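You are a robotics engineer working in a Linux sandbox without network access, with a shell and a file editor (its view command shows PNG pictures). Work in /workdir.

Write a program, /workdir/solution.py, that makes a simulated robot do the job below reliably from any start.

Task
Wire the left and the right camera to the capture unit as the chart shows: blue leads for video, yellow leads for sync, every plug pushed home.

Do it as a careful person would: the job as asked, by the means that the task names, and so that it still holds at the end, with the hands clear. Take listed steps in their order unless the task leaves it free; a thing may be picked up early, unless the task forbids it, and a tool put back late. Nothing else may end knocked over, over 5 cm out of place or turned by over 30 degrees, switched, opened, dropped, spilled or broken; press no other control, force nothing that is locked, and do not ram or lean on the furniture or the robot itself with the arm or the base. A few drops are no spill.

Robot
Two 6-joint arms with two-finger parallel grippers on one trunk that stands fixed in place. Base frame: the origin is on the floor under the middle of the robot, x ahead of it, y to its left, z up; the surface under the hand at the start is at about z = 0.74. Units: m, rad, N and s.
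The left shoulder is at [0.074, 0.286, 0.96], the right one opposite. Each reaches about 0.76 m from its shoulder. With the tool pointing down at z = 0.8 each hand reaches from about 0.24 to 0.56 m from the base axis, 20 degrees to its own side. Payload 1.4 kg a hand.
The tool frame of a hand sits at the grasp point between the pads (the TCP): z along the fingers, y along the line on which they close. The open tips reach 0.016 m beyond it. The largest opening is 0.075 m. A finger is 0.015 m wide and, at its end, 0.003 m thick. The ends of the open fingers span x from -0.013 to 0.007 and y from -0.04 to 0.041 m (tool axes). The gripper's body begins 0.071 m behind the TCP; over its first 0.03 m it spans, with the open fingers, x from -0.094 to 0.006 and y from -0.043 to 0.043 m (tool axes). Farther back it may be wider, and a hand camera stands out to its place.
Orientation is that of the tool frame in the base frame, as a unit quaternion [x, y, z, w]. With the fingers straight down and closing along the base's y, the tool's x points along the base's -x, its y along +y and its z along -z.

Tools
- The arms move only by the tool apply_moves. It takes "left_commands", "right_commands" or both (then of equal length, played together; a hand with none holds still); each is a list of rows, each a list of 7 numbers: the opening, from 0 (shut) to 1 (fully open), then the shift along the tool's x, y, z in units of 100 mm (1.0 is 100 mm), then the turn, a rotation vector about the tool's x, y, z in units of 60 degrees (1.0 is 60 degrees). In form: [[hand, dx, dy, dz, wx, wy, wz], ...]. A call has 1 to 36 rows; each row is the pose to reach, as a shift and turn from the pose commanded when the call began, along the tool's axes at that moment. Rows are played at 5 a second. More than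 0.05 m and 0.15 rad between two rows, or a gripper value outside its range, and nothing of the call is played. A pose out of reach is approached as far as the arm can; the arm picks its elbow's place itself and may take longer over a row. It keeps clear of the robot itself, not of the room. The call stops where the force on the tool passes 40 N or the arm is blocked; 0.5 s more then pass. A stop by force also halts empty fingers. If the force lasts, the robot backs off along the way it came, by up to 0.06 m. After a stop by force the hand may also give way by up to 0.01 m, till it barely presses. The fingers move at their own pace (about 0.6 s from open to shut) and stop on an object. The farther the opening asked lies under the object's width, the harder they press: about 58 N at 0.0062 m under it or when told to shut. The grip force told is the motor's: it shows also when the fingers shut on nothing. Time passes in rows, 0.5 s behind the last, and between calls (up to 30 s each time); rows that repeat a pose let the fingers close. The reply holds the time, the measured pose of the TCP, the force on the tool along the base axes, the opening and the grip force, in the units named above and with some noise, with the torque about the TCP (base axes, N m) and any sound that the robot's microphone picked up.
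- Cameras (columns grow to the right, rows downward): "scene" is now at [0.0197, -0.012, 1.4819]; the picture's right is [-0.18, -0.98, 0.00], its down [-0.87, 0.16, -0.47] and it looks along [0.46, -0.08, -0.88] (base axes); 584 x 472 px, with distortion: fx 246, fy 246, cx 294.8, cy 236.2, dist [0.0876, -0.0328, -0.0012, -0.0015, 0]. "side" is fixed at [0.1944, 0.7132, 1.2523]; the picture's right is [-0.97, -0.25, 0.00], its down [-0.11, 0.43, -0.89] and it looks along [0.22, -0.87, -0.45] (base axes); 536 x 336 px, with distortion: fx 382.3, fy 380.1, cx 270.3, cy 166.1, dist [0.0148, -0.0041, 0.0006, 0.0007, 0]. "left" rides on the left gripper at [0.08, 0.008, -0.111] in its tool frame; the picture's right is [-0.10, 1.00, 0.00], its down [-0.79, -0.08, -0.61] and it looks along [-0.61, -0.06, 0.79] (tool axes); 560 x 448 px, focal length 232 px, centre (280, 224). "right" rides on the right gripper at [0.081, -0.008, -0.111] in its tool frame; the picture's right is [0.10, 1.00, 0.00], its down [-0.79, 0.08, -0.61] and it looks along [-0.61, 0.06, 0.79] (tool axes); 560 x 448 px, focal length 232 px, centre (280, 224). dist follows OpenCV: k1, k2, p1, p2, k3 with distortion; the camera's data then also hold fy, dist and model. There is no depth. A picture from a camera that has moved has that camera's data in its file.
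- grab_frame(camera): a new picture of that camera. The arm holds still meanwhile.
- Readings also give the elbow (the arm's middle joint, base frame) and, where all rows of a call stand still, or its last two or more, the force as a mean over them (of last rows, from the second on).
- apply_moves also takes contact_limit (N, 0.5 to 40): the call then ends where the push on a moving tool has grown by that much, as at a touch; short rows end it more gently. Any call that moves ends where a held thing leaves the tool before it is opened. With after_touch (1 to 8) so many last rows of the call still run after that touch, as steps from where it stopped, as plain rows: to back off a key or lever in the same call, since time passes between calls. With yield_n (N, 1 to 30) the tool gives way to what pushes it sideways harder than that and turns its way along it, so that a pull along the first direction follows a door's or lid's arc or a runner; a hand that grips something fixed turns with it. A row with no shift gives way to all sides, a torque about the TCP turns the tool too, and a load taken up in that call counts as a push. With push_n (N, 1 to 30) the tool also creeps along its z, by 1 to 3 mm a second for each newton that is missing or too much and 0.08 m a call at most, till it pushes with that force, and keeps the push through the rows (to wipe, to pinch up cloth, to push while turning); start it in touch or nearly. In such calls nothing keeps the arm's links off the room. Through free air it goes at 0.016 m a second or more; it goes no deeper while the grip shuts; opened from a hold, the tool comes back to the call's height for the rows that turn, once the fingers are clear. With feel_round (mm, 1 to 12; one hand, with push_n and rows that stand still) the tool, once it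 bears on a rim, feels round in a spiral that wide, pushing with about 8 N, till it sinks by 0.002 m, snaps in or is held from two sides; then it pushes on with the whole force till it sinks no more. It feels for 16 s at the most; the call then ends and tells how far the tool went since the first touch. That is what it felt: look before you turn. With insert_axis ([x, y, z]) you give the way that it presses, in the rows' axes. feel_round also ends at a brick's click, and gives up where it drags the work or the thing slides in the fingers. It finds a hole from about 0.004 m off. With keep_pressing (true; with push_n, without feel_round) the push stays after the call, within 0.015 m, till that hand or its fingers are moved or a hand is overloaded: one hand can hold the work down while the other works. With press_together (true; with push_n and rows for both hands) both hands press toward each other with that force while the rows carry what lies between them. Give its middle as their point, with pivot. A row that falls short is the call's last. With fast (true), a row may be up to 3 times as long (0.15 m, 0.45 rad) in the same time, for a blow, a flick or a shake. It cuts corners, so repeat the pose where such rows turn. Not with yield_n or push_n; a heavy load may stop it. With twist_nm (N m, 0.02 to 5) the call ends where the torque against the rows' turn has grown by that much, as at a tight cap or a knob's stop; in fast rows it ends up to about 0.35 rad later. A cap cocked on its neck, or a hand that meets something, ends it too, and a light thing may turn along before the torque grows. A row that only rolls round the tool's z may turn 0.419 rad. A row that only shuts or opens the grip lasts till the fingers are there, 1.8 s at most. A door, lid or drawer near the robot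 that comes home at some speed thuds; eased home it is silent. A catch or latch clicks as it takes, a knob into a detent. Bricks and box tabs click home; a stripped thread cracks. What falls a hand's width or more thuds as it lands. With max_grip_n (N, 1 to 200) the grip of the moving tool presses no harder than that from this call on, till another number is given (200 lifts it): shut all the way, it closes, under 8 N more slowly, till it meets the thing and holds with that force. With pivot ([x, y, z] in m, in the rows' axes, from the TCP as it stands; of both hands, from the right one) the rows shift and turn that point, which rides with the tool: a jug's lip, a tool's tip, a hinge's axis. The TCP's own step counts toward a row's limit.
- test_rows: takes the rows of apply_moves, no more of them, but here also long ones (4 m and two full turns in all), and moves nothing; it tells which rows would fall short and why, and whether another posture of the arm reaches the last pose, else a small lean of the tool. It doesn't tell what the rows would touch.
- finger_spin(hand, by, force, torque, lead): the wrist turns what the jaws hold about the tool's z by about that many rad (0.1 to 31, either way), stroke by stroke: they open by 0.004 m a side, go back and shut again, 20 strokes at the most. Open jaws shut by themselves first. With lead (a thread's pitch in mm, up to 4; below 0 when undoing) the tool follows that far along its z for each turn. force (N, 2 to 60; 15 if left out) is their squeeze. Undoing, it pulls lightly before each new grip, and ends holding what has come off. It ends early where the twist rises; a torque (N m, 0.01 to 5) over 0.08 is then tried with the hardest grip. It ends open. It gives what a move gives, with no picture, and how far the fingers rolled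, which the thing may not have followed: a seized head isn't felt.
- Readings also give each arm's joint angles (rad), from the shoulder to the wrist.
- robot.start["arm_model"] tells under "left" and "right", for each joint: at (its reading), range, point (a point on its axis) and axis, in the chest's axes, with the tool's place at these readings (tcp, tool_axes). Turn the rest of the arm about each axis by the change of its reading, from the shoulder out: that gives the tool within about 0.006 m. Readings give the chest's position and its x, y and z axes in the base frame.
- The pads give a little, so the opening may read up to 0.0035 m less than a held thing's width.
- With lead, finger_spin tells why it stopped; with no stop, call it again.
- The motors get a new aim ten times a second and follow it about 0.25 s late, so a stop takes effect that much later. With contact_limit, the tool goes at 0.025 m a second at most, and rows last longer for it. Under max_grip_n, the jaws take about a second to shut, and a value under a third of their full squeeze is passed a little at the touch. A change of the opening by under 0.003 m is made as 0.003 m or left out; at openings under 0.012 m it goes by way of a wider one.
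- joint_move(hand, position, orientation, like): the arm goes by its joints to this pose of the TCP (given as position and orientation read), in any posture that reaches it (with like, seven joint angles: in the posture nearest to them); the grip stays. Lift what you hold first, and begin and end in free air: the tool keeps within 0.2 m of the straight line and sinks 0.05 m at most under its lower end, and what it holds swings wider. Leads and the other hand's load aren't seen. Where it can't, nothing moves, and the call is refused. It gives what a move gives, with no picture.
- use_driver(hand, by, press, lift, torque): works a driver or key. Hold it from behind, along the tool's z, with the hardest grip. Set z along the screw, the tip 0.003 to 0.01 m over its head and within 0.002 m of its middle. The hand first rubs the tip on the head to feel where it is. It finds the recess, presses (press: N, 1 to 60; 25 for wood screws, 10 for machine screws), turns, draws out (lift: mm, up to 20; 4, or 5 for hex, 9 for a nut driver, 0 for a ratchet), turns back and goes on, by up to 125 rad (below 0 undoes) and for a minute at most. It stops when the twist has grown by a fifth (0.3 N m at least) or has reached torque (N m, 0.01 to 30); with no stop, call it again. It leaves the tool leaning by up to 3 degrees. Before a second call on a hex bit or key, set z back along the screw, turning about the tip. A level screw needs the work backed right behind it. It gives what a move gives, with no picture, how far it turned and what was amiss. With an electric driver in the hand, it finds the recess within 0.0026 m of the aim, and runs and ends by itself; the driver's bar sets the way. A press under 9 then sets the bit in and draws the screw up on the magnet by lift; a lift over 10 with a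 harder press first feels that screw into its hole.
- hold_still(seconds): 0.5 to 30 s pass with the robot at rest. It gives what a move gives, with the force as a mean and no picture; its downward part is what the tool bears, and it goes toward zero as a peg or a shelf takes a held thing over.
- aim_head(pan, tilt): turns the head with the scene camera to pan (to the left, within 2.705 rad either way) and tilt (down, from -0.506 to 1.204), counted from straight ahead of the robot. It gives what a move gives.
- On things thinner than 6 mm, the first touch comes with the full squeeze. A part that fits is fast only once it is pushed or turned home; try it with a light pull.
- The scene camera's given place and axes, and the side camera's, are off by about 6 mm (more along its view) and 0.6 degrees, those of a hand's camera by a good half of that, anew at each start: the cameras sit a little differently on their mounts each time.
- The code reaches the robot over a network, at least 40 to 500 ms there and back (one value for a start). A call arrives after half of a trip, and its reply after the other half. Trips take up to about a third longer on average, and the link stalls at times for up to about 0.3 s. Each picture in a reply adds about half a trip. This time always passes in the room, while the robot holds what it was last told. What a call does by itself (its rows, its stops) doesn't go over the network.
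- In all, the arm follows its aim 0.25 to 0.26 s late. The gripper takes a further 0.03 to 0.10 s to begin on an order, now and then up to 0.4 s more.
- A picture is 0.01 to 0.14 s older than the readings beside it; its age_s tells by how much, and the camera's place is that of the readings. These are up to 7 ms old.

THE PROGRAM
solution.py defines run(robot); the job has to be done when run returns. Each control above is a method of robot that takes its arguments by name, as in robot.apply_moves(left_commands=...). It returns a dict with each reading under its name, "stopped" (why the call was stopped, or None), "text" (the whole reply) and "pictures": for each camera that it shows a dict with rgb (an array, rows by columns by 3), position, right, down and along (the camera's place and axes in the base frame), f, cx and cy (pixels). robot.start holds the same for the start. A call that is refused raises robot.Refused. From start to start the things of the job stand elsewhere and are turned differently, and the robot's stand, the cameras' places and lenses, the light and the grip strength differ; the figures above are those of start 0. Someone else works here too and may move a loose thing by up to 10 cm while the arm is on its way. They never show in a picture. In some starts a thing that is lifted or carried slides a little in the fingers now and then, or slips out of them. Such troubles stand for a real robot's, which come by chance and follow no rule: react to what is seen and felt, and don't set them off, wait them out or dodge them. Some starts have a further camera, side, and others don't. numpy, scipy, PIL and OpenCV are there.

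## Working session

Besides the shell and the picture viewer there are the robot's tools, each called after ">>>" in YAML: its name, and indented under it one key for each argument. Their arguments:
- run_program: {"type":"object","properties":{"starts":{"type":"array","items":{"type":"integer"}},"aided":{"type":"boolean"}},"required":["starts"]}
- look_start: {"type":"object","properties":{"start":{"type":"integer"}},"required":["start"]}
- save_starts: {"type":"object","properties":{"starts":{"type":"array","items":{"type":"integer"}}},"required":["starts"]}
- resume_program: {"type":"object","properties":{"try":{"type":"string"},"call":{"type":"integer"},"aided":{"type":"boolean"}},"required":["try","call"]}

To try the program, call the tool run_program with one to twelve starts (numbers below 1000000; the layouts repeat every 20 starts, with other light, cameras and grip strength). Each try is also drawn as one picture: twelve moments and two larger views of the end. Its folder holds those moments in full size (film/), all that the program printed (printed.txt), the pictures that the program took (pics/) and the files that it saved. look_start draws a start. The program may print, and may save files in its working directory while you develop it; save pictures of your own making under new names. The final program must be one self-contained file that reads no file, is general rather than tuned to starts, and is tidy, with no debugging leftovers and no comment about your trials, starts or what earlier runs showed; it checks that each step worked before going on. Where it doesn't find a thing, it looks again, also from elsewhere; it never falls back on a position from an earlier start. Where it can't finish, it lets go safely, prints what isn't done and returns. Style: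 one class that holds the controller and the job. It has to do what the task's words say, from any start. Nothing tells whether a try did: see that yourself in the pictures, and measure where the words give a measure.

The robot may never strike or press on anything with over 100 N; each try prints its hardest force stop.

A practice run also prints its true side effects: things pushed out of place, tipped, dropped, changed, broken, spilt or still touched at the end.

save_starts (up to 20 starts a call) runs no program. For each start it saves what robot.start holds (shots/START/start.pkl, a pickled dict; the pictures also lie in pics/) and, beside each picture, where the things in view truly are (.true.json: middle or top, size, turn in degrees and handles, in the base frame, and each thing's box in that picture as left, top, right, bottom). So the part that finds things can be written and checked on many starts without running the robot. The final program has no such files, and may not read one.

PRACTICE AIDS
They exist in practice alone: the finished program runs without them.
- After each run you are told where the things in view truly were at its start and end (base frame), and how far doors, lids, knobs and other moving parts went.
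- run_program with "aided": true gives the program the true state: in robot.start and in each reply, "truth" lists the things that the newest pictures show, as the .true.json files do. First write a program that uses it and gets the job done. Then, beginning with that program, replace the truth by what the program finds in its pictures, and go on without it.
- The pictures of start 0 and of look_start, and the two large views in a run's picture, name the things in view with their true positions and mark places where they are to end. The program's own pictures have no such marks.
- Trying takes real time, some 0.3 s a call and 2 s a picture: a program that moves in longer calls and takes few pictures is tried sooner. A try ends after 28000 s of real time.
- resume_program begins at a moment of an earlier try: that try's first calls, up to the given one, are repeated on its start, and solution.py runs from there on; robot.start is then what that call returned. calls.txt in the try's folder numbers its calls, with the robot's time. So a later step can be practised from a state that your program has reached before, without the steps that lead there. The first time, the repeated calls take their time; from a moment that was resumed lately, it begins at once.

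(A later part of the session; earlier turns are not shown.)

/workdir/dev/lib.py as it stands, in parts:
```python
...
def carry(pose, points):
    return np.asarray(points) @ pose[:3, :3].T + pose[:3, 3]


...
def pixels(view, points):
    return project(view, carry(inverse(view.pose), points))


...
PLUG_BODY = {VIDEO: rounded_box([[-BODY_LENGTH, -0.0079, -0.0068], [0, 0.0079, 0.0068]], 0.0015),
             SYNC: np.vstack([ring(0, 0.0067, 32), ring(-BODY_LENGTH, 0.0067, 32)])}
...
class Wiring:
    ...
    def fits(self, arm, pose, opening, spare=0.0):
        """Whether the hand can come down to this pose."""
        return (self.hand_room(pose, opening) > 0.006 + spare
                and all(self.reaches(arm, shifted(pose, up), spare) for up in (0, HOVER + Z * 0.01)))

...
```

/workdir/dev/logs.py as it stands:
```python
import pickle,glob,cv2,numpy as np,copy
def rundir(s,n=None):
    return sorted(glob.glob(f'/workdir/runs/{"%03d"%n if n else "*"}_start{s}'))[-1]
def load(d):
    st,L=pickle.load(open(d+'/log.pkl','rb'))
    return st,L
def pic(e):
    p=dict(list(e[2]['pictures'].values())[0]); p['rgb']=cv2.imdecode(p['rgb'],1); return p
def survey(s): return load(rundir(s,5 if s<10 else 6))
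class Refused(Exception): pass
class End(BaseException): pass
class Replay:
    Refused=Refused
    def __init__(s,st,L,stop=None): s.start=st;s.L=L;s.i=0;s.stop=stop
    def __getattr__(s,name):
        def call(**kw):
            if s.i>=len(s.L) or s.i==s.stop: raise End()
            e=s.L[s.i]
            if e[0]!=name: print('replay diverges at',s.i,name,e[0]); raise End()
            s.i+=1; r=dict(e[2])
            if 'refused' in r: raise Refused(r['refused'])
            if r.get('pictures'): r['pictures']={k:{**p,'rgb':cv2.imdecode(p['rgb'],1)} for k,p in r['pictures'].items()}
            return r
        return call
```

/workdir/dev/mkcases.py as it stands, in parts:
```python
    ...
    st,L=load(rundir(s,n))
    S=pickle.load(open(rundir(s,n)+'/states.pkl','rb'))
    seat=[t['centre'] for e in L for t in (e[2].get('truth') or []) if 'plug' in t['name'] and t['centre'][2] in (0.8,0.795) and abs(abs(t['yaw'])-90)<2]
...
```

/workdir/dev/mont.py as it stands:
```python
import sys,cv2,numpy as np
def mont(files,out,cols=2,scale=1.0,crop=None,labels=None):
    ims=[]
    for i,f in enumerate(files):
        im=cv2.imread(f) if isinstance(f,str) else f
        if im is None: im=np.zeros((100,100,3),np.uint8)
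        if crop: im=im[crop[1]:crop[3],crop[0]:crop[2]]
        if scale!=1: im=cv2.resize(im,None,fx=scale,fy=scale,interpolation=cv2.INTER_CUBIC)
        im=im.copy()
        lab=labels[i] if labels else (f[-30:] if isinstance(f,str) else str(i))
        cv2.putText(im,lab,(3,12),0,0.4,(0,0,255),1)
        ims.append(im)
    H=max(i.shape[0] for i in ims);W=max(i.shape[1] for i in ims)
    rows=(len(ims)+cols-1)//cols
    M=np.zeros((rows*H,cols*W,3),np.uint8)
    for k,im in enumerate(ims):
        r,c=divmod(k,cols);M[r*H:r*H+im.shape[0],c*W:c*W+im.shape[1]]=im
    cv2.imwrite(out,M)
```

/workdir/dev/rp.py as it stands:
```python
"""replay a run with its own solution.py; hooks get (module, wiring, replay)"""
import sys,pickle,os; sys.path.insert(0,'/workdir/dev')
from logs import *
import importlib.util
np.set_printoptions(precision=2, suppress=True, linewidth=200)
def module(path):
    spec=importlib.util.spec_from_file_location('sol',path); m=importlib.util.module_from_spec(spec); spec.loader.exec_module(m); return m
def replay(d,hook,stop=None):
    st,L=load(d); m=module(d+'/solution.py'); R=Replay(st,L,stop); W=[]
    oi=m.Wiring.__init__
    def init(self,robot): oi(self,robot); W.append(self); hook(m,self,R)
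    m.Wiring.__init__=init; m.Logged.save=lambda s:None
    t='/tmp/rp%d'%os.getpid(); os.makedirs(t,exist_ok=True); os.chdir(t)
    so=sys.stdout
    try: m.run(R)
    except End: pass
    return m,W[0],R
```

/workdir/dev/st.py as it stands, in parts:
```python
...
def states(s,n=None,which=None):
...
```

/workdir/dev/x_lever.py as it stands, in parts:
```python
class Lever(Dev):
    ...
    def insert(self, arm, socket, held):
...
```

```bash
cd /workdir; for s in 0 2 3 13 17 19; do echo == $s; grep -E "SURVEY|PLUG IN|SHIFT|SETBACK|UNPLUG" runs/015_start$s/trace.txt | sed -E 's/ \[[-0-9. ]*\]$//' | cut -c1-150; done; cat dev/stats.py; python dev/stats.py 15
```

```text
== 0
26 SURVEY 0 0 c11 by45 pp | 0 c6 by45 pp | 1 c11 by28 pp | 1 c10 by28 pp
26 PLUG IN 0.66 ('camera', 'left', 1) left (-10, 35, 0) 0.0308 [370. 232. 747.] 90.0
57 SURVEY 1 0 c20 by62 pp | 0 c6 by62 pp | 1 c19 by24 pS | 1 c9 by24 pp
57 SHIFT 0.28 ('unit', 'left', 1) right 0 (0, 35, 0) 0.0204 [ 413.5 -289.9  747. ] -84.0
78 SURVEY 2 0 c19 by54 pp | 0 c7 by54 pp | 1 c18 by31 pS | 1 c10 by31 pp
78 PLUG IN -0.62 ('unit', 'left', 1) right (0, 35, 0) 0.0217 [ 346. -300.  747.] -90.0
110 SURVEY 3 0 c7 by43 pp | 0 c11 by43 pp | 1 c11 by36 pp | 1 c9 by36 SS
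110 PLUG IN 1.0 ('camera', 'right', 1) right (0, 35, 0) 0.0284 [ 390.3 -381.3  747. ] -72.0
143 SURVEY 4 0 c7 by40 pp | 0 c10 by40 pp | 1 c15 by36 pS | 1 c10 by36 SS
143 PLUG IN -0.67 ('unit', 'right', 1) right (0, 35, 0) 0.0284 [381.   56.1 747. ] 60.0
171 SURVEY 5 0 c7 by36 pp | 0 c12 by36 pp | 1 c9 by93 SS | 1 c11 by93 SS
171 PLUG IN 1.27 ('camera', 'left', 0) left (0, 35, 0) 0.0312 [338.9 229.7 747. ] 78.0
202 SURVEY 6 0 c20 by40 pS | 0 c7 by40 pp | 1 c9 by115 SS | 1 c17 by115 SS
202 PLUG IN -0.7 ('unit', 'left', 0) right (0, 35, 0) 0.0312 [ 306.9 -257.7  747. ] -78.0
217 SETBACK the plug has slid in the fingers
230 SURVEY 7 0 c7 by48 pp | 0 c21 by48 pS | 1 c26 by26 SS | 1 c17 by26 SS
230 SHIFT 0.92 ('unit', 'left', 0) right 15 (180, 35, 0) 0.022 [ 309.5 -253.9  747. ] -84.0
253 SURVEY 8 0 c14 by49 pS | 0 c7 by49 pp | 1 c21 by34 SS | 1 c11 by34 SS
253 PLUG IN -0.48 ('unit', 'left', 0) left (0, 35, 0) 0.0312 [ 284.3 -129.3  747. ] -72.0
281 SURVEY 9 0 c7 by67 pp | 0 c11 by67 SS | 1 c21 by24 SS | 1 c13 by24 SS
281 SHIFT 3.06 ('camera', 'right', 0) right 0 (0, 10, -18) 0.0252 [ 208.5 -297.9  747. ] -96.0
303 SURVEY 10 0 c7 by54 pp | 0 c11 by54 SS | 1 c21 by30 SS | 1 c13 by30 SS
303 PLUG IN 1.94 ('camera', 'right', 0) right (0, 35, 0) 0.0312 [ 267.5 -303.9  747. ] -84.0
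331 SURVEY 11 0 c13 by110 pS | 0 c10 by110 SS | 1 c22 by29 SS | 1 c13 by29 SS
331 PLUG IN -0.68 ('unit', 'right', 0) right (0, 35, 0) 0.0312 [259.5  55.9 747. ] 84.0
359 SURVEY 12 0 c11 by112 SS | 0 c10 by112 SS | 1 c24 by24 SS | 1 c15 by24 SS
== 2
26 SURVEY 0 0 c7 byinf pp | 0 c10 byinf pp | 1 c27 by24 pp | 1 c13 by24 pp
26 PLUG IN 0.21 ('camera', 'left', 1) left (0, 35, 0) 0.0284 [426.5 479.9 747. ] 96.0
56 SURVEY 1 0 c7 byinf pp | 0 c16 byinf pp | 1 c26 byinf pp | 1 c17 byinf pS
56 PLUG IN -0.7 ('unit', 'left', 1) right (0, 35, 0) 0.0284 [427.7 -90.8 747. ] -66.0
85 SURVEY 2 0 c7 byinf pp | 0 c15 byinf pp | 1 c26 by52 pp | 1 c13 by52 SS
85 PLUG IN 1.05 ('camera', 'left', 0) left (0, 35, 0) 0.0312 [346. 396. 747.] 90.0
114 SURVEY 3 0 c24 byinf pS | 0 c7 byinf pp | 1 c29 by48 pp | 1 c13 by48 SS
114 PLUG IN -0.67 ('unit', 'left', 0) left (0, 35, 0) 0.0312 [352.3 -57.3 747. ] -72.0
124 SETBACK the left arm was stopped
135 SURVEY 4 0 c7 byinf pp | 0 c22 byinf pS | 1 c42 by53 pH | 1 c13 by53 SS
135 PLUG IN -0.52 ('unit', 'left', 0) left (0, 35, 0) 0.0312 [376.3 -69.3 747. ] -72.0
156 SETBACK the plug has slid in the fingers
169 SURVEY 5 0 c7 byinf pp | 0 c19 byinf pS | 1 c39 by55 pH | 1 c15 by55 SS
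169 PLUG IN -0.08 ('unit', 'left', 0) left (10, 35, 0) 0.0336 [376.3 -65.3 747. ] -72.0
197 SURVEY 6 0 c7 byinf pp | 0 c13 byinf SS | 1 c27 by54 pp | 1 c16 by54 SS
197 SHIFT 1.11 ('camera', 'right', 1) right 0 (180, 35, -10) 0.0224 [ 512.3 -231.3  747. ] -72.0
220 SURVEY 7 0 c7 byinf pp | 0 c12 byinf SS | 1 c15 by64 pp | 1 c16 by64 SS
220 PLUG IN 0.55 ('camera', 'right', 1) right (0, 35, 0) 0.0284 [ 427.5 -257.9  747. ] -84.0
249 SURVEY 8 0 c7 byinf pp | 0 c12 byinf SS | 1 c22 by27 pS | 1 c15 by27 SS
249 PLUG IN -0.7 ('unit', 'right', 1) left (0, 35, 0) 0.0284 [368.9 257.7 747. ] 78.0
282 SURVEY 9 0 c7 byinf pp | 0 c23 byinf SS | 1 c18 by48 SS | 1 c16 by48 SS
282 SHIFT 2.79 ('camera', 'right', 0) right 0 (0, 10, -10) 0.0252 [ 238. -230.  747.] -90.0
289 SETBACK a video plug is not between the fingers
301 SURVEY 10 0 c7 byinf pp | 0 c22 byinf SS | 1 c17 by50 SS | 1 c15 by50 SS
301 SHIFT 3.22 ('camera', 'right', 0) left 0 (0, 35, -10) 0.0252 [ 228.5 -229.9  747. ] -96.0
324 SURVEY 11 0 c8 by85 pp | 0 c27 by85 SS | 1 c18 by46 SS | 1 c16 by46 SS
324 PLUG IN 1.88 ('camera', 'right', 0) left (0, 35, 0) 0.0312 [ 274. -236.  747.] -90.0
355 SURVEY 12 0 c15 by57 pS | 0 c22 by57 SS | 1 c22 by47 SS | 1 c15 by47 SS
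355 PLUG IN -0.48 ('unit', 'right', 0) right (-10, 35, 0) 0.0336 [236.5 241.9 747. ] 96.0
384 SURVEY 13 0 c11 by53 SS | 0 c21 by53 SS | 1 c25 by45 SS | 1 c19 by45 SS
== 3
26 SURVEY 0 0 c7 byinf pp | 0 c13 byinf pp | 1 c20 by62 pp | 1 c18 by62 pp
26 PLUG IN 0.56 ('camera', 'left', 1) left (-10, 35, 0) 0.0308 [376.5 265.9 747. ] 96.0
55 SURVEY 1 0 c8 byinf pp | 0 c14 byinf pp | 1 c18 by48 pp | 1 c23 by48 pS
55 PLUG IN -0.61 ('unit', 'left', 1) right (10, 35, 0) 0.0308 [ 414.5 -253.9  747. ] -96.0
89 SURVEY 2 0 c7 byinf pp | 0 c20 byinf pp | 1 c13 by57 pp | 1 c17 by57 SS
89 PLUG IN 1.09 ('camera', 'left', 0) left (0, 35, 0) 0.0312 [433.4 218.4 747. ] 48.0
117 SURVEY 3 0 c7 by61 pp | 0 c22 by61 pS | 1 c14 by61 pp | 1 c17 by61 SS
117 PLUG IN -0.61 ('unit', 'left', 0) right (10, 35, 0) 0.0336 [ 316.9 -243.7  747. ] -78.0
145 SURVEY 4 0 c8 by66 pp | 0 c18 by66 SS | 1 c13 by61 pp | 1 c16 by61 SS
145 SHIFT 2.56 ('camera', 'right', 1) right 0 (0, 35, -18) 0.0224 [ 243.1 -439.7  747. ] -102.0
168 SURVEY 5 0 c7 by84 pp | 0 c16 by84 SS | 1 c15 by55 pp | 1 c15 by55 SS
168 PLUG IN 1.48 ('camera', 'right', 1) right (0, 35, 0) 0.0284 [ 279.1 -447.7  747. ] -102.0
198 SURVEY 6 0 c8 byinf pp | 0 c15 byinf SS | 1 c21 by101 pS | 1 c17 by101 SS
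198 SHIFT 0.38 ('unit', 'right', 1) right 0 (0, 35, 0) 0.0204 [274.  52. 747.] 90.0
214 SETBACK the fingers did not close on the plug as they should
226 SURVEY 7 0 c7 by87 pp | 0 c15 by87 SS | 1 c20 by103 pS | 1 c16 by103 SS
226 PLUG IN -0.58 ('unit', 'right', 1) right (0, 35, 0) 0.0212 [266.5  57.9 747. ] 96.0
256 SURVEY 8 0 c7 byinf pp | 0 c15 byinf SS | 1 c13 by137 SS | 1 c16 by137 SS
256 SHIFT 3.07 ('camera', 'right', 0) right 0 (0, 10, -18) 0.0252 [ 230. -364.  747.] -90.0
282 SURVEY 9 0 c9 by61 pp | 0 c15 by61 SS | 1 c13 by134 SS | 1 c16 by134 SS
282 PLUG IN 1.88 ('camera', 'right', 0) right (0, 35, 0) 0.0312 [ 268. -382.  747.] -90.0
312 SURVEY 10 0 c16 by103 pS | 0 c15 by103 SS | 1 c15 by127 SS | 1 c16 by127 SS
312 SHIFT 0.17 ('unit', 'right', 0) left 0 (180, 35, -10) 0.0252 [227.1  43.7 747. ] 102.0
318 SETBACK a video plug is not between the fingers
329 SURVEY 11 0 c15 by105 pS | 0 c15 by105 SS | 1 c14 by129 SS | 1 c15 by129 SS
329 SHIFT 0.53 ('unit', 'right', 0) left 0 (165, 35, 0) 0.0348 [227.1  43.7 747. ] 102.0
355 SURVEY 12 0 c21 by102 pS | 0 c15 by102 SS | 1 c14 by134 SS | 1 c17 by134 SS
355 PLUG IN -0.68 ('unit', 'right', 0) right (0, 35, 0) 0.0312 [354.9  53.7 747. ] 78.0
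383 SURVEY 13 0 c13 by110 SS | 0 c16 by110 SS | 1 c15 by134 SS | 1 c19 by134 SS
== 13
26 SURVEY 0 0 c10 byinf pp | 0 c6 byinf pp | 1 c15 by40 pp | 1 c16 by40 pp
26 PLUG IN 0.34 ('camera', 'right', 0) right (0, 35, 0) 0.0312 [ 462.9 -367.7  747. ] -78.0
54 SURVEY 1 0 c7 by43 pp | 0 c19 by43 pS | 1 c22 by27 pp | 1 c27 by27 pp
54 SHIFT 0.36 ('unit', 'right', 0) left 0 (0, 10, 0) 0.0232 [363.5 179.9 747. ] 84.0
75 SURVEY 2 0 c18 by36 pS | 0 c7 by36 pp | 1 c20 by32 pp | 1 c22 by32 pp
75 PLUG IN -0.61 ('unit', 'right', 0) left (-10, 35, 0) 0.0336 [338.9 163.7 747. ] 78.0
103 SURVEY 3 0 c7 by74 pp | 0 c12 by74 SS | 1 c22 by33 pp | 1 c22 by33 pp
103 PLUG IN 0.57 ('camera', 'left', 1) left (0, 35, 0) 0.0284 [351.1 315.7 747. ] 102.0
133 SURVEY 4 0 c7 by59 pp | 0 c11 by59 SS | 1 c23 by33 pp | 1 c20 by33 pS
133 PLUG IN -0.7 ('unit', 'left', 1) right (0, 35, 0) 0.0284 [ 457.  -174.1  747. ] -60.0
161 SURVEY 5 0 c6 by59 pp | 0 c12 by59 SS | 1 c19 by50 pp | 1 c15 by50 SS
161 PLUG IN 1.46 ('camera', 'right', 1) right (0, 35, 0) 0.0284 [ 321.5 -281.9  747. ] -84.0
189 SURVEY 6 0 c6 by60 pp | 0 c18 by60 SS | 1 c21 by41 pS | 1 c14 by41 SS
189 SHIFT 0.64 ('unit', 'right', 1) left 0 (0, 10, 0) 0.0204 [292. 190. 747.] 90.0
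212 SURVEY 7 0 c6 by85 pp | 0 c19 by85 SS | 1 c21 by31 pS | 1 c15 by31 SS
212 PLUG IN -0.7 ('unit', 'right', 1) left (0, 35, 0) 0.0284 [372.9 191.7 747. ] 78.0
240 SURVEY 8 0 c7 by62 pp | 0 c12 by62 SS | 1 c11 by88 SS | 1 c14 by88 SS
240 SHIFT 2.94 ('camera', 'left', 0) left 0 (0, 10, 0) 0.0312 [261.5 185.9 747. ] 84.0
262 SURVEY 9 0 c6 by75 pp | 0 c12 by75 SS | 1 c11 by88 SS | 1 c14 by88 SS
262 PLUG IN 2.07 ('camera', 'left', 0) left (0, 35, 0) 0.0312 [266.3 265.3 747. ] 72.0
294 SURVEY 10 0 c14 byinf pS | 0 c13 byinf SS | 1 c11 by93 SS | 1 c15 by93 SS
294 SHIFT 0.17 ('unit', 'left', 0) left 0 (0, 35, -10) 0.0252 [224.5 -99.9 747. ] -96.0
317 SURVEY 11 0 c15 byinf pS | 0 c12 byinf SS | 1 c11 by86 SS | 1 c14 by86 SS
317 PLUG IN -0.69 ('unit', 'left', 0) left (0, 35, 0) 0.0312 [272.9 -37.7 747. ] -78.0
348 SURVEY 12 0 c12 by113 SS | 0 c11 by113 SS | 1 c11 by81 SS | 1 c16 by81 SS
== 17
26 SURVEY 0 0 c28 byinf pp | 0 c11 byinf pp | 1 c27 by19 pp | 1 c24 by19 pp
26 PLUG IN 0.45 ('camera', 'right', 0) right (10, 35, 0) 0.0336 [ 429.7 -379.3  747. ] -108.0
56 SURVEY 1 0 c20 byinf pS | 0 c11 byinf pp | 1 c22 by22 pp | 1 c24 by22 pp
56 PLUG IN -0.61 ('unit', 'right', 0) left (-10, 35, 0) 0.0336 [527.   64.1 747. ] 60.0
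85 SURVEY 2 0 c11 byinf pp | 0 c13 byinf SS | 1 c24 by21 pp | 1 c21 by21 pp
85 PLUG IN 0.64 ('camera', 'left', 1) left (-20, 35, 0) 0.0332 [447.1 233.7 747. ] 102.0
116 SURVEY 3 0 c11 byinf pp | 0 c12 byinf SS | 1 c25 by18 pp | 1 c22 by18 pS
116 PLUG IN -0.7 ('unit', 'left', 1) right (0, 35, 0) 0.0284 [ 497.7 -300.8  747. ] -66.0
144 SURVEY 4 0 c11 byinf pp | 0 c13 byinf SS | 1 c24 by43 pp | 1 c15 by43 SS
144 PLUG IN 1.55 ('unit', 'right', 1) right (0, 35, 0) 0.0284 [387.7 187.3 747. ] 108.0
174 SURVEY 5 0 c11 byinf pp | 0 c16 byinf SS | 1 c32 by24 pS | 1 c16 by24 SS
174 PLUG IN -0.53 ('camera', 'right', 1) right (20, 35, 0) 0.0332 [ 513.5 -311.9  747. ] -84.0
207 SURVEY 6 0 c11 byinf pp | 0 c17 byinf SS | 1 c19 by83 SS | 1 c16 by83 SS
207 SHIFT 2.88 ('camera', 'left', 0) left 0 (180, 35, 0) 0.0312 [262.5 149.9 747. ] 96.0
230 SURVEY 7 0 c11 byinf pp | 0 c18 byinf SS | 1 c18 by87 SS | 1 c16 by87 SS
230 PLUG IN 2.02 ('camera', 'left', 0) left (0, 35, 0) 0.0312 [302.3 195.3 747. ] 72.0
258 SURVEY 8 0 c18 byinf pS | 0 c17 byinf SS | 1 c18 by87 SS | 1 c17 by87 SS
258 PLUG IN -0.56 ('unit', 'left', 0) left (0, 35, 0) 0.0312 [ 294.5 -245.9  747. ] -96.0
289 SURVEY 9 0 c18 by115 SS | 0 c17 by115 SS | 1 c19 by88 SS | 1 c18 by88 SS
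== 19
26 SURVEY 0 0 c6 byinf pp | 0 c15 byinf pp | 1 c23 by30 pp | 1 c19 by30 pp
26 PLUG IN 0.31 ('camera', 'left', 1) left (0, 35, 0) 0.0284 [406. 472. 747.] 90.0
56 SURVEY 1 0 c7 byinf pp | 0 c15 byinf pp | 1 c33 by24 pS | 1 c18 by24 pp
56 PLUG IN 0.39 ('camera', 'right', 0) right (10, 35, 0) 0.0336 [ 374.5 -299.9  747. ] -96.0
85 SURVEY 2 0 c7 byinf pp | 0 c20 byinf pS | 1 c21 by18 pp | 1 c24 by18 pS
85 SHIFT 0.12 ('unit', 'right', 0) left 0 (0, 35, -10) 0.0252 [464.9 189.7 747. ] 78.0
106 SURVEY 3 0 c7 by74 pp | 0 c20 by74 pS | 1 c20 by19 pp | 1 c26 by19 pS
106 PLUG IN -0.7 ('unit', 'right', 0) left (0, 35, 0) 0.0312 [427.5 211.9 747. ] 84.0
118 SETBACK the fingers did not close on the plug as they should
129 SURVEY 4 0 c7 byinf pp | 0 c19 byinf pS | 1 c21 by18 pp | 1 c25 by18 pS
129 PLUG IN -0.26 ('unit', 'right', 0) left (-10, 35, 0) 0.0336 [430.9 211.7 747. ] 78.0
141 SETBACK the fingers did not close on the plug as they should
152 SURVEY 5 0 c7 byinf pp | 0 c20 byinf pS | 1 c20 by19 pp | 1 c25 by19 pS
152 PLUG IN 0.09 ('unit', 'right', 0) left (10, 35, 0) 0.0336 [436.3 213.3 747. ] 72.0
164 SETBACK the fingers did not close on the plug as they should
175 SURVEY 6 0 c7 by63 pp | 0 c20 by63 pS | 1 c20 by19 pp | 1 c25 by19 pS
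175 PLUG IN -0.05 ('unit', 'right', 0) left (0, 35, 0) 0.0312 [446.9 211.7 747. ] 78.0
203 SURVEY 7 0 c6 by62 pp | 0 c19 by62 SS | 1 c39 by4 pH | 1 c24 by4 pS
203 SHIFT 1.12 ('unit', 'left', 1) right 0 (0, 35, 18) 0.0204 [494.2 -77.3 747. ] -54.0
225 SURVEY 8 0 c7 by62 pp | 0 c19 by62 SS | 1 c36 by5 pH | 1 c21 by5 pS
225 SHIFT 1.05 ('unit', 'left', 1) right 0 (0, 35, 0) 0.0204 [436.2 -99.3 747. ] -54.0
246 SURVEY 9 0 c7 by63 pp | 0 c19 by63 SS | 1 c31 by11 pp | 1 c23 by11 pS
246 SHIFT 1.2 ('unit', 'left', 1) right 0 (0, 35, 0) 0.0204 [ 393.  -108.1  747. ] -60.0
267 SURVEY 10 0 c7 by61 pp | 0 c19 by61 SS | 1 c40 by4 pp | 1 c23 by4 pS
267 PLUG IN 0.24 ('unit', 'left', 1) right (0, 35, 0) 0.0284 [432.2 -87.3 747. ] -54.0
295 SURVEY 11 0 c7 by63 pp | 0 c20 by63 SS | 1 c39 by21 pp | 1 c19 by21 SS
295 PLUG IN 2.07 ('camera', 'left', 0) left (0, 35, 0) 0.0312 [259.5 323.9 747. ] 84.0
325 SURVEY 12 0 c15 byinf pS | 0 c19 byinf SS | 1 c42 by41 pp | 1 c28 by41 SS
325 SHIFT 0.22 ('unit', 'left', 0) right 0 (180, 10, 10) 0.0252 [213.1 -29.7 747. ] -102.0
331 SETBACK a video plug is not between the fingers
342 SURVEY 13 0 c15 byinf pS | 0 c19 byinf SS | 1 c42 by38 pp | 1 c27 by38 SS
342 SHIFT 0.58 ('unit', 'left', 0) left 0 (0, 35, -18) 0.0252 [213.1 -29.7 747. ] -102.0
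364 SURVEY 14 0 c16 by107 pS | 0 c20 by107 SS | 1 c41 by39 pp | 1 c25 by39 SS
364 PLUG IN -0.69 ('unit', 'left', 0) left (0, 35, 0) 0.0312 [279.5 -35.9 747. ] -84.0
392 SURVEY 15 0 c20 by112 SS | 0 c13 by112 SS | 1 c46 by19 pp | 1 c20 by19 SS
392 PLUG IN 2.26 ('unit', 'right', 1) left (0, 35, 0) 0.0284 [360. 380. 747.] 90.0
422 SURVEY 16 0 c14 by123 SS | 0 c13 by123 SS | 1 c21 by59 pS | 1 c21 by59 SS
422 PLUG IN -0.58 ('camera', 'right', 1) right (0, 35, 0) 0.0204 [ 400.8 -123.7  747. ] -24.0
450 SURVEY 17 0 c14 by119 SS | 0 c13 by119 SS | 1 c12 by93 SS | 1 c21 by93 SS
import sys,glob,re
import numpy as np
np.set_printoptions(precision=1,suppress=True,linewidth=200)
down=[];rows=[]
for n in sys.argv[1:]:
  for f in sorted(glob.glob(f'/workdir/runs/{int(n):03d}_*/trace.txt')):
    cur=None;out=[]
    for l in open(f):
        p=l.split()
        if len(p)<2: continue
        if p[1]=='PLUG': cur=dict(k=l.split(')')[0][-1],st=0,f=None,d=0,pull=0); out.append(cur)
        elif p[1] in('SHIFT','UNPLUG','SURVEY'): cur=None
        if p[1]=='down': down.append([float(x) for x in re.findall(r'\[(.*?)\]',l)[1].split()])
        if cur is None: continue
        if p[1]=='down': cur['d']+=1
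        if p[1]=='stroke': cur['st']+=1
        if p[1]=='push' and p[-1]=='True': cur['f']=p[2]
        if p[1]=='push' and p[2]=='-8': cur['pull']+=1
    print(f.split('/')[-2],' '.join('%s:d%ds%d%s@%s'%('VS'[int(c['k'])],c['d'],c['st'],'P'*c['pull'],c['f']) for c in out))
down=np.array(down); print('down mean',down.mean(0),'sd',down.std(0),'max',np.abs(down).max(0),len(down))
015_start0 S:d2s1@20 S:d2s1@20 S:d1s2@20 S:d1s1@20 V:d2s1@20 V:d1s0@None V:d1s1@20 V:d1s1@20 V:d1s1@20
015_start13 V:d1s1@20 V:d1s1@20 S:d1s1@20 S:d1s1@20 S:d1s1@20 S:d1s1@20 V:d1s1@24 V:d1s1@20
015_start17 V:d1s1@20 V:d1s1@20 S:d2s1@20 S:d1s1@20 S:d1s1@20 S:d1s2@20 V:d1s1@20 V:d1s1@20
015_start19 S:d1s1@20 V:d1s1@20 V:d1s0@None V:d1s0@None V:d1s0@None V:d1s1@20 S:d1s1@20 V:d1s1@24 V:d1s1@20 S:d1s1@20 S:d1s1@20
015_start2 S:d1s1@20 S:d1s1@20 V:d1s1@20 V:d1s0@None V:d1s1@None V:d1s1@20 S:d1s1@20 S:d1s2@20 V:d1s1@20 V:d1s1@20
015_start3 S:d1s1@20 S:d1s2@20 V:d1s1@20 V:d1s1@20 S:d1s1@20 S:d1s1@20 V:d1s1@20 V:d1s1@20
down mean [ 1.2 -0.1  1.3] sd [2.2 1.7 1.1] max [11.4  5.8  4.4] 80
```

```bash
cd /workdir; t(){ awk -v a=$2 -v b=$3 '$1>=a && $1<=b' runs/015_start$1/trace.txt | grep -v SURVEY | cut -c1-200; echo; }; t 0 203 217; t 2 115 124; t 2 136 156; t 2 283 289; t 3 199 214; t 3 313 318; t 19 107 118; t 19 153 164;  t 19 176 186; t 19 326 331; cat dev/show.py; cat dev/pics.py
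```

```text
206 hover 44 0.6875 [  0.5  -2.3  -0.9  10.5   0.6 -77.7]
207 touch 0.003 [ 3.   1.7  1.3  0.7 -7.9 12.5] [-4.4 -1.3  6.9]
208 down 41 0.6721 [  1.9   1.   -0.7 -20.1  22.8 -13.5] [1.1 2.4 1.3]
209 shut 0.0151
211 held 0 41 0.6308 [   0.8   -0.     0.2   -6.3 -128.9    5.2] [  -0.3   -0.    -0.4   -6.2 -104.9    5.3] [3.3]
212 feel 0.008 [-0.9] [-5.4 -6.2  0. ]
213 face [-0.]
216 held 0 46 0.6571 [   0.    -0.     0.5   -6.9 -129.9   -8.9] [  -0.3   -0.1    0.1  -12.2 -234.8   -3.6] [0.]
217 SETBACK the plug has slid in the fingers

118 hover 59 1.0 [  2.2  -5.   -1.3   2.7  32.9 -59.1]
119 touch 0.003 [ 1.1  1.1  0.3  2.2  2.5 11.6] [-3.   4.7  3.7]
120 down 53 0.9138 [ 3.1  0.2 -1.2 -6.5 -2.1  0.7] [-0.6  1.1  0.3]
121 shut 0.0148
124 SETBACK the left arm was stopped

139 hover 61 1.0 [  2.5  -4.4  -2.2  -0.5  33.2 -59.2]
140 touch 0.003 [ 2.5 -0.2  0.1 -1.6 -7.1  3.1] [-3.   5.2  3.4]
141 down 55 0.9322 [  3.  -0.  -1. -16.   2. -21.] [2.4 1.8 0.1]
142 shut 0.0152
144 held 3 39 0.629 [  0.9  -0.1  -2.    2.2 -67.   -7.4] [ -1.8  -0.1  -7.2   2.1 -28.8  -7.4] [5.3]
145 feel 0.008 [6.6] [-4.1  2.4  0.8]
146 feel 0.016 [6.7] [-6.4  1.   0.4]
147 face [5.4]
150 held 0 35 0.5645 [ 0.1  0.1 -0.5  4.9 56.   9.7] [-7.2  0.4 -5.5  7.1 27.2  2.4] [1.7]
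151 stroke [0.  0.5] [ 0.4  0.9 -2.1  4.8 14.  -0.7]
152 push 8 [ 0.4  1.3 -3.7  9.3 25.2 -2.1] False
155 held 1 60 0.8 [   0.1    0.3    1.4   -3.  -213.2   13. ] [  -7.3    0.7   -4.1    3.7 -336.1   14. ] [0.]
156 SETBACK the plug has slid in the fingers

286 hover 60 1.0 [ 1.6  1.4 -1.   8.3 16.9  6.5]
287 touch 0.003 [-6.  -3.2  2.3 -2.3 25.8  9.1] [-1.5  1.  13.6]
289 down 17 0.3091 [ -0.5  -1.9   0.   -2.6  -2.7 -85.8] [ 7.1 -5.8  2.4]
289 SETBACK a video plug is not between the fingers

203 hover 47 0.9792 [  2.   -0.1   0.4   1.   26.5 -14.2]
204 touch 0.003 [ 0.5  1.8  4.4 14.9 -0.   2.3] [-0.3 -2.2  7.2]
205 down 29 0.9062 [-2.2  1.6 -1.1  0.9 26.9 -0.9] [11.4 -1.7  4.4]
207 touch 0.003 [ 0.1  1.  -0.3  9.1  2.2  4.5] [-0.3  0.5  2.5]
208 down 21 0.7778 [ -0.4  -1.6  -0.1   3.4 -10.4  90.7] [-1.7  4.9 -0.2]
209 shut 0.0028
211 shut 0.002
213 shut 0.0024
214 SETBACK the fingers did not close on the plug as they should

316 hover 40 0.6349 [ -2.6  -2.4   0.3 -20.3  23.7 -80.8]
317 touch 0.003 [ 0.3 -0.4  2.2 -5.6 12.  13. ] [-4.6  6.4 10.1]
318 down 18 0.3673 [ -1.7   0.7  -0.   14.6 -24.6 -57. ] [-1.8 -1.2  2.2]
318 SETBACK a video plug is not between the fingers

110 hover 43 0.7167 [  9.8   2.7  -2.3  29.4 -16.4 -16.7]
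111 touch 0.003 [ 0.9 -3.6  1.2  1.3 -2.3 -4.2] [-0.3 -2.2  7.3]
112 down 32 0.4923 [  6.8  -0.7  -1.9  14.4 -93.3  17.5] [-3.2 -0.2  1.2]
113 shut 0.0131
115 shut 0.0131
117 shut 0.0131
118 SETBACK the fingers did not close on the plug as they should

156 hover 40 0.6557 [  9.8   7.8  -2.4   8.1 -35.7 103.2]
157 touch 0.003 [ -2.2  -2.7   1.2   0.7   2.8 -14.7] [-3.4 -0.1  7.5]
158 down 36 0.5455 [ 0.9  0.8 -0.6  3.9 -0.2 41.8] [3.4 2.2 1.2]
159 shut 0.013
161 shut 0.0131
163 shut 0.0197
164 SETBACK the fingers did not close on the plug as they should

179 hover 35 0.625 [   3.1    6.9    1.1 -168.8   21.9  108.7]
180 touch 0.003 [-0.8 -1.7  1.5  1.3  2.8 -7. ] [-3.7  1.7  4. ]
181 down 47 0.7966 [  3.7  -0.3  -0.1 -79.4  -7.9 -27.1] [-4.7  0.1  1.5]
182 shut 0.015
184 held 0 49 0.8305 [  1.    0.1   0.6 -10.9 -25.5   1.3] [  5.6   0.1   0.4 -10.8  -7.    1.4] [11.9]
185 feel 0.008 [3.6] [-3.2  2.7  0.6]
186 face [3.1]

329 hover 36 0.7059 [-10.1   0.9  -0.2  -6.3  -3.1  27.2]
330 touch 0.003 [-1.1 -1.6  2.7 -0.4  3.1 -9.6] [-2.3 -5.6  6. ]
331 down 27 0.36 [ -1.9   0.2  -0.  -33.    0.9  81.7] [ 1.5 -0.7  2.7]
331 SETBACK a video plug is not between the fingers

import sys; sys.path.insert(0,'/workdir/dev')
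from logs import *
np.set_printoptions(precision=3, suppress=True, linewidth=200)
d=rundir(int(sys.argv[1]), int(sys.argv[4]) if len(sys.argv)>4 else None); st,L=load(d)
for i in range(int(sys.argv[2]),int(sys.argv[3])):
    n,kw,r=L[i]
    if 'refused' in r: print(i,n,'REFUSED',r['refused']); continue
    if n=='grab_frame': print(i,n,kw); continue
    h='left' if ('left_commands' in kw or kw.get('hand')=='left') else 'right'
    print(i,n,h,len(kw.get(h+'_commands',[])),'t',r['time'],'q',np.array(r[h+'_joint angles']),'p',np.array(r[h+'_position']),'F',r[h+'_contact_force'],'stop',r['stopped'])
    extra=[l for l in r['text'].split('\n') if not l.startswith(('left_','right_','time','chest','head'))]
    print('    ',' '.join(extra)[:400])
import sys; sys.path.insert(0,'/workdir/dev')
from logs import *; from mont import mont
ims=[];labs=[]
for a in sys.argv[1:]:
    n,s,cs=a.split(':'); st,L=load(rundir(int(s),int(n)))
    for c in cs.split(','):
        i=int(c)-1
        while L[i][0]!='grab_frame': i-=1
        ims.append(pic(L[i])['rgb'][...,::-1]); labs.append(f'{n} s{s} c{i+1}')
        r=L[i][2]; p=np.array(r[L[i][1]['camera']+'_position']) if L[i][1]['camera']+'_position' in r else np.array(pic(L[i])['position'])
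        T=[t for t in r.get('truth',[]) if 'plug' in t['name']]
        if T:
            t=min(T,key=lambda t:np.linalg.norm(p-t['centre'])); print(labs[-1],p,t['name'],t['centre'],t['yaw'],t['tilt'],t.get('foot_top_z'))
mont(ims,'/workdir/view/a.png',3,1.0,labels=labs)
```

```bash
cd /workdir; cat > dev/stops.py <<'E'
import sys,glob; sys.path.insert(0,'/workdir/dev')
from logs import *
for n in sys.argv[1:]:
  for d in sorted(glob.glob(f'/workdir/runs/{int(n):03d}_*')):
    st,L=load(d)
    for i,(name,kw,r) in enumerate(L):
        t=r.get('text','')
        if r.get('stopped') or 'refused' in r or 'out of reach' in t:
            h='left' if 'left_commands' in kw or kw.get('hand')=='left' else 'right'
            print(d.split('/')[-1],i,name,h,r.get('stopped'),r.get('refused'),r.get(h+'_position'),r.get(h+'_contact_force'),[l[:150] for l in t.split('\n') if 'reach' in l or 'body' in l][:2])
        if r.get('heard') and any(w in str(r['heard']) for w in ('thud','crack','knock')): print(d.split('/')[-1],i,'HEARD',r['heard'])
E
python dev/stops.py 15
```

```text
015_start0 235 apply_moves right stopped in row 1 (right hand): the force on the tool passed its limit at 40 N (the readings are from after the stop); the commanded pose is now the measured one None [0.2973, -0.1102, 0.7636] [-0.3, 0.5, 0.8] []
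015_start13 280 apply_moves left stopped in row 9 (left hand): the arm was blocked; the commanded pose is now the measured one None [0.4634, 0.2981, 0.8127] [-0.9, 0.2, 1.3] []
015_start13 323 apply_moves left stopped in row 1 (left hand): the force on the tool passed its limit at 40 N (the readings are from after the stop); the commanded pose is now the measured one None [0.2619, -0.0021, 0.7634] [0.5, 0.6, 0.6] []
015_start2 121 apply_moves left stopped in row 7 (left hand): the held thing left the tool; the commanded pose is now the measured one None [0.3522, -0.0225, 0.8851] [-0.1, -0.2, 0.2] []
015_start2 121 HEARD thud
015_start3 336 apply_moves left stopped in row 1 (left hand): the force on the tool passed its limit at 40 N (the readings are from after the stop); the commanded pose is now the measured one None [0.2373, 0.046, 0.7563] [-0.3, 0.2, -0.2] []
```

```bash
cd /workdir; python dev/pics.py 15:0:211,213,216 15:2:144,147,150,155 15:2:289 15:3:208 && echo ok
```

```text
15 s0 c211 [ 0.2701 -0.0448  0.8574] video plug [0.42, -0.06, 0.803] -91.0 91 [0.794, 0.811]
15 s0 c213 [ 0.3204 -0.0448  0.8797] video plug [0.459, -0.056, 0.805] -91.0 82 [0.794, 0.816]
15 s0 c216 [ 0.3069 -0.0395  0.8654] video plug [0.449, -0.055, 0.795] -92.0 84 [0.785, 0.805]
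15 s2 c144 [0.2758 0.1734 0.8545] video plug [0.416, 0.167, 0.795] -91.0 120 [0.776, 0.813]
15 s2 c147 [0.3278 0.1724 0.8721] video plug [0.461, 0.165, 0.801] -90.0 115 [0.783, 0.818]
15 s2 c150 [0.3128 0.1718 0.8583] video plug [0.449, 0.166, 0.792] -90.0 117 [0.774, 0.81]
15 s2 c155 [0.3101 0.175  0.8485] sync plug [0.349, 0.281, 0.747] 27.0 90 [0.74, 0.754]
15 s2 c289 [ 0.2335 -0.1142  0.8585] video plug [0.223, -0.212, 0.747] 176.0 90 [0.74, 0.754]
15 s3 c208 [ 0.2633 -0.0923  0.8058] sync plug [0.275, 0.044, 0.747] -3.0 90 [0.739, 0.756]
ok
```

View /workdir/view/a.png

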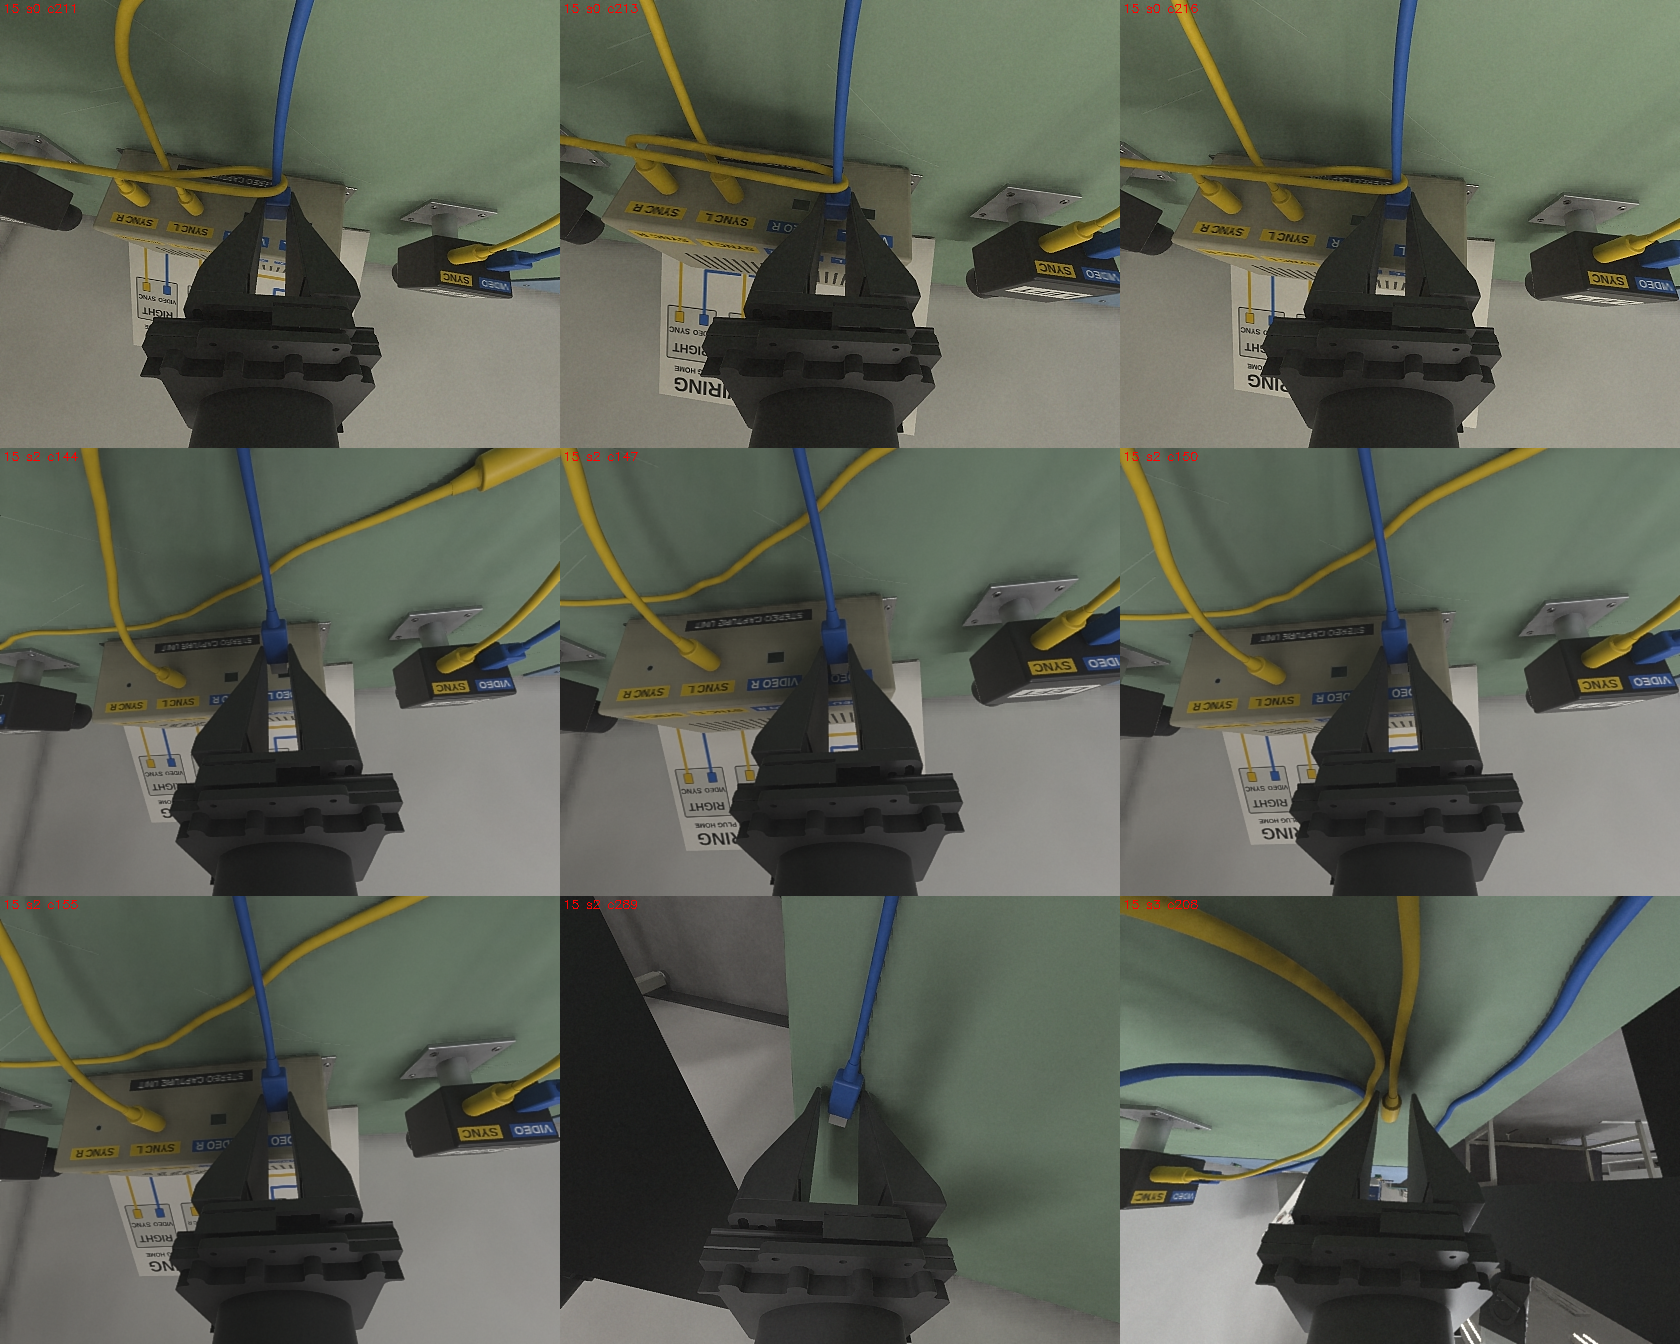

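```bash
cd /workdir; cat > dev/fits.py <<'E'
"""overlay plug fits: fits.py RUN:START:call,call ... ; red guess, green best fit, white truth"""
from rp import *
from mont import mont
import cv2
ims=[];labs=[];dump=[]
for a in sys.argv[1:]:
    n,s,cs=a.split(':'); cs=[int(c) for c in cs.split(',')]; got={}
    def hook(m,w,R):
        o=m.fit_plug
        def fp(view,kind,guess,*r):
            f=o(view,kind,guess,*r)
            if R.i in cs: got.setdefault(R.i,[]).append((view,kind,guess,f,r))
            return f
        m.fit_plug=fp
        # skip the slow tracer: reuse saved leads
        S=pickle.load(open(R.d+'/states.pkl','rb')); it=iter([e['leads'] for e in S for _ in (0,1)])
        m.find_leads=lambda views,tint,kind,seated:[L for L in next(it) if L.kind==kind]
    import rp
    d=rundir(int(s),int(n)); Replay.d=d
    m,w,R=replay(d,hook,max(cs)+1)
    for c,F in got.items():
        view,kind,guess,_,r=F[0]; f=max((x[3] for x in F),key=lambda f:f.hits*f.share)
        dump.append((a.rsplit(':',1)[0],c,view,kind,guess,r))
        ctr=m.pixels(view,m.carry(guess,[-0.014,0,0])); x0,y0=np.clip(ctr-70,0,view.size-140).astype(int)
        im=cv2.resize(np.clip(view.rgb,0,255).astype(np.uint8)[y0:y0+140,x0:x0+140,::-1],None,fx=4,fy=4,interpolation=cv2.INTER_CUBIC)
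        for P,col in ((guess,(0,0,255)),(f.pose,(0,255,0))):
            uv=(m.pixels(view,m.carry(P,m.PLUG_BODY[kind]))-[x0,y0]+0.5)*4
            cv2.polylines(im,[cv2.convexHull(uv.astype(np.int32))],True,col,1)
        cnt,_=cv2.findContours(cv2.resize(view.hidden[y0:y0+140,x0:x0+140],None,fx=4,fy=4,interpolation=0),1,1); cv2.drawContours(im,cnt,-1,(255,255,255),1)
        ims.append(im); labs.append(f'{n} s{s} c{c} {f.hits} {f.share:.2f}')
mont(ims,'/workdir/view/a.png',3,1.0,labels=labs); pickle.dump(dump,open('/tmp/fits.pkl','wb'))
E
cd dev; OMP_NUM_THREADS=1 python fits.py 15:2:286,289 15:3:203,205,208,316,318 15:19:110,112,158,329,331 | tail -3; echo done
```

```text
Setback: the fingers did not close on the plug as they should
Setback: a video plug is not between the fingers
seated 5 surveys 13
done
```

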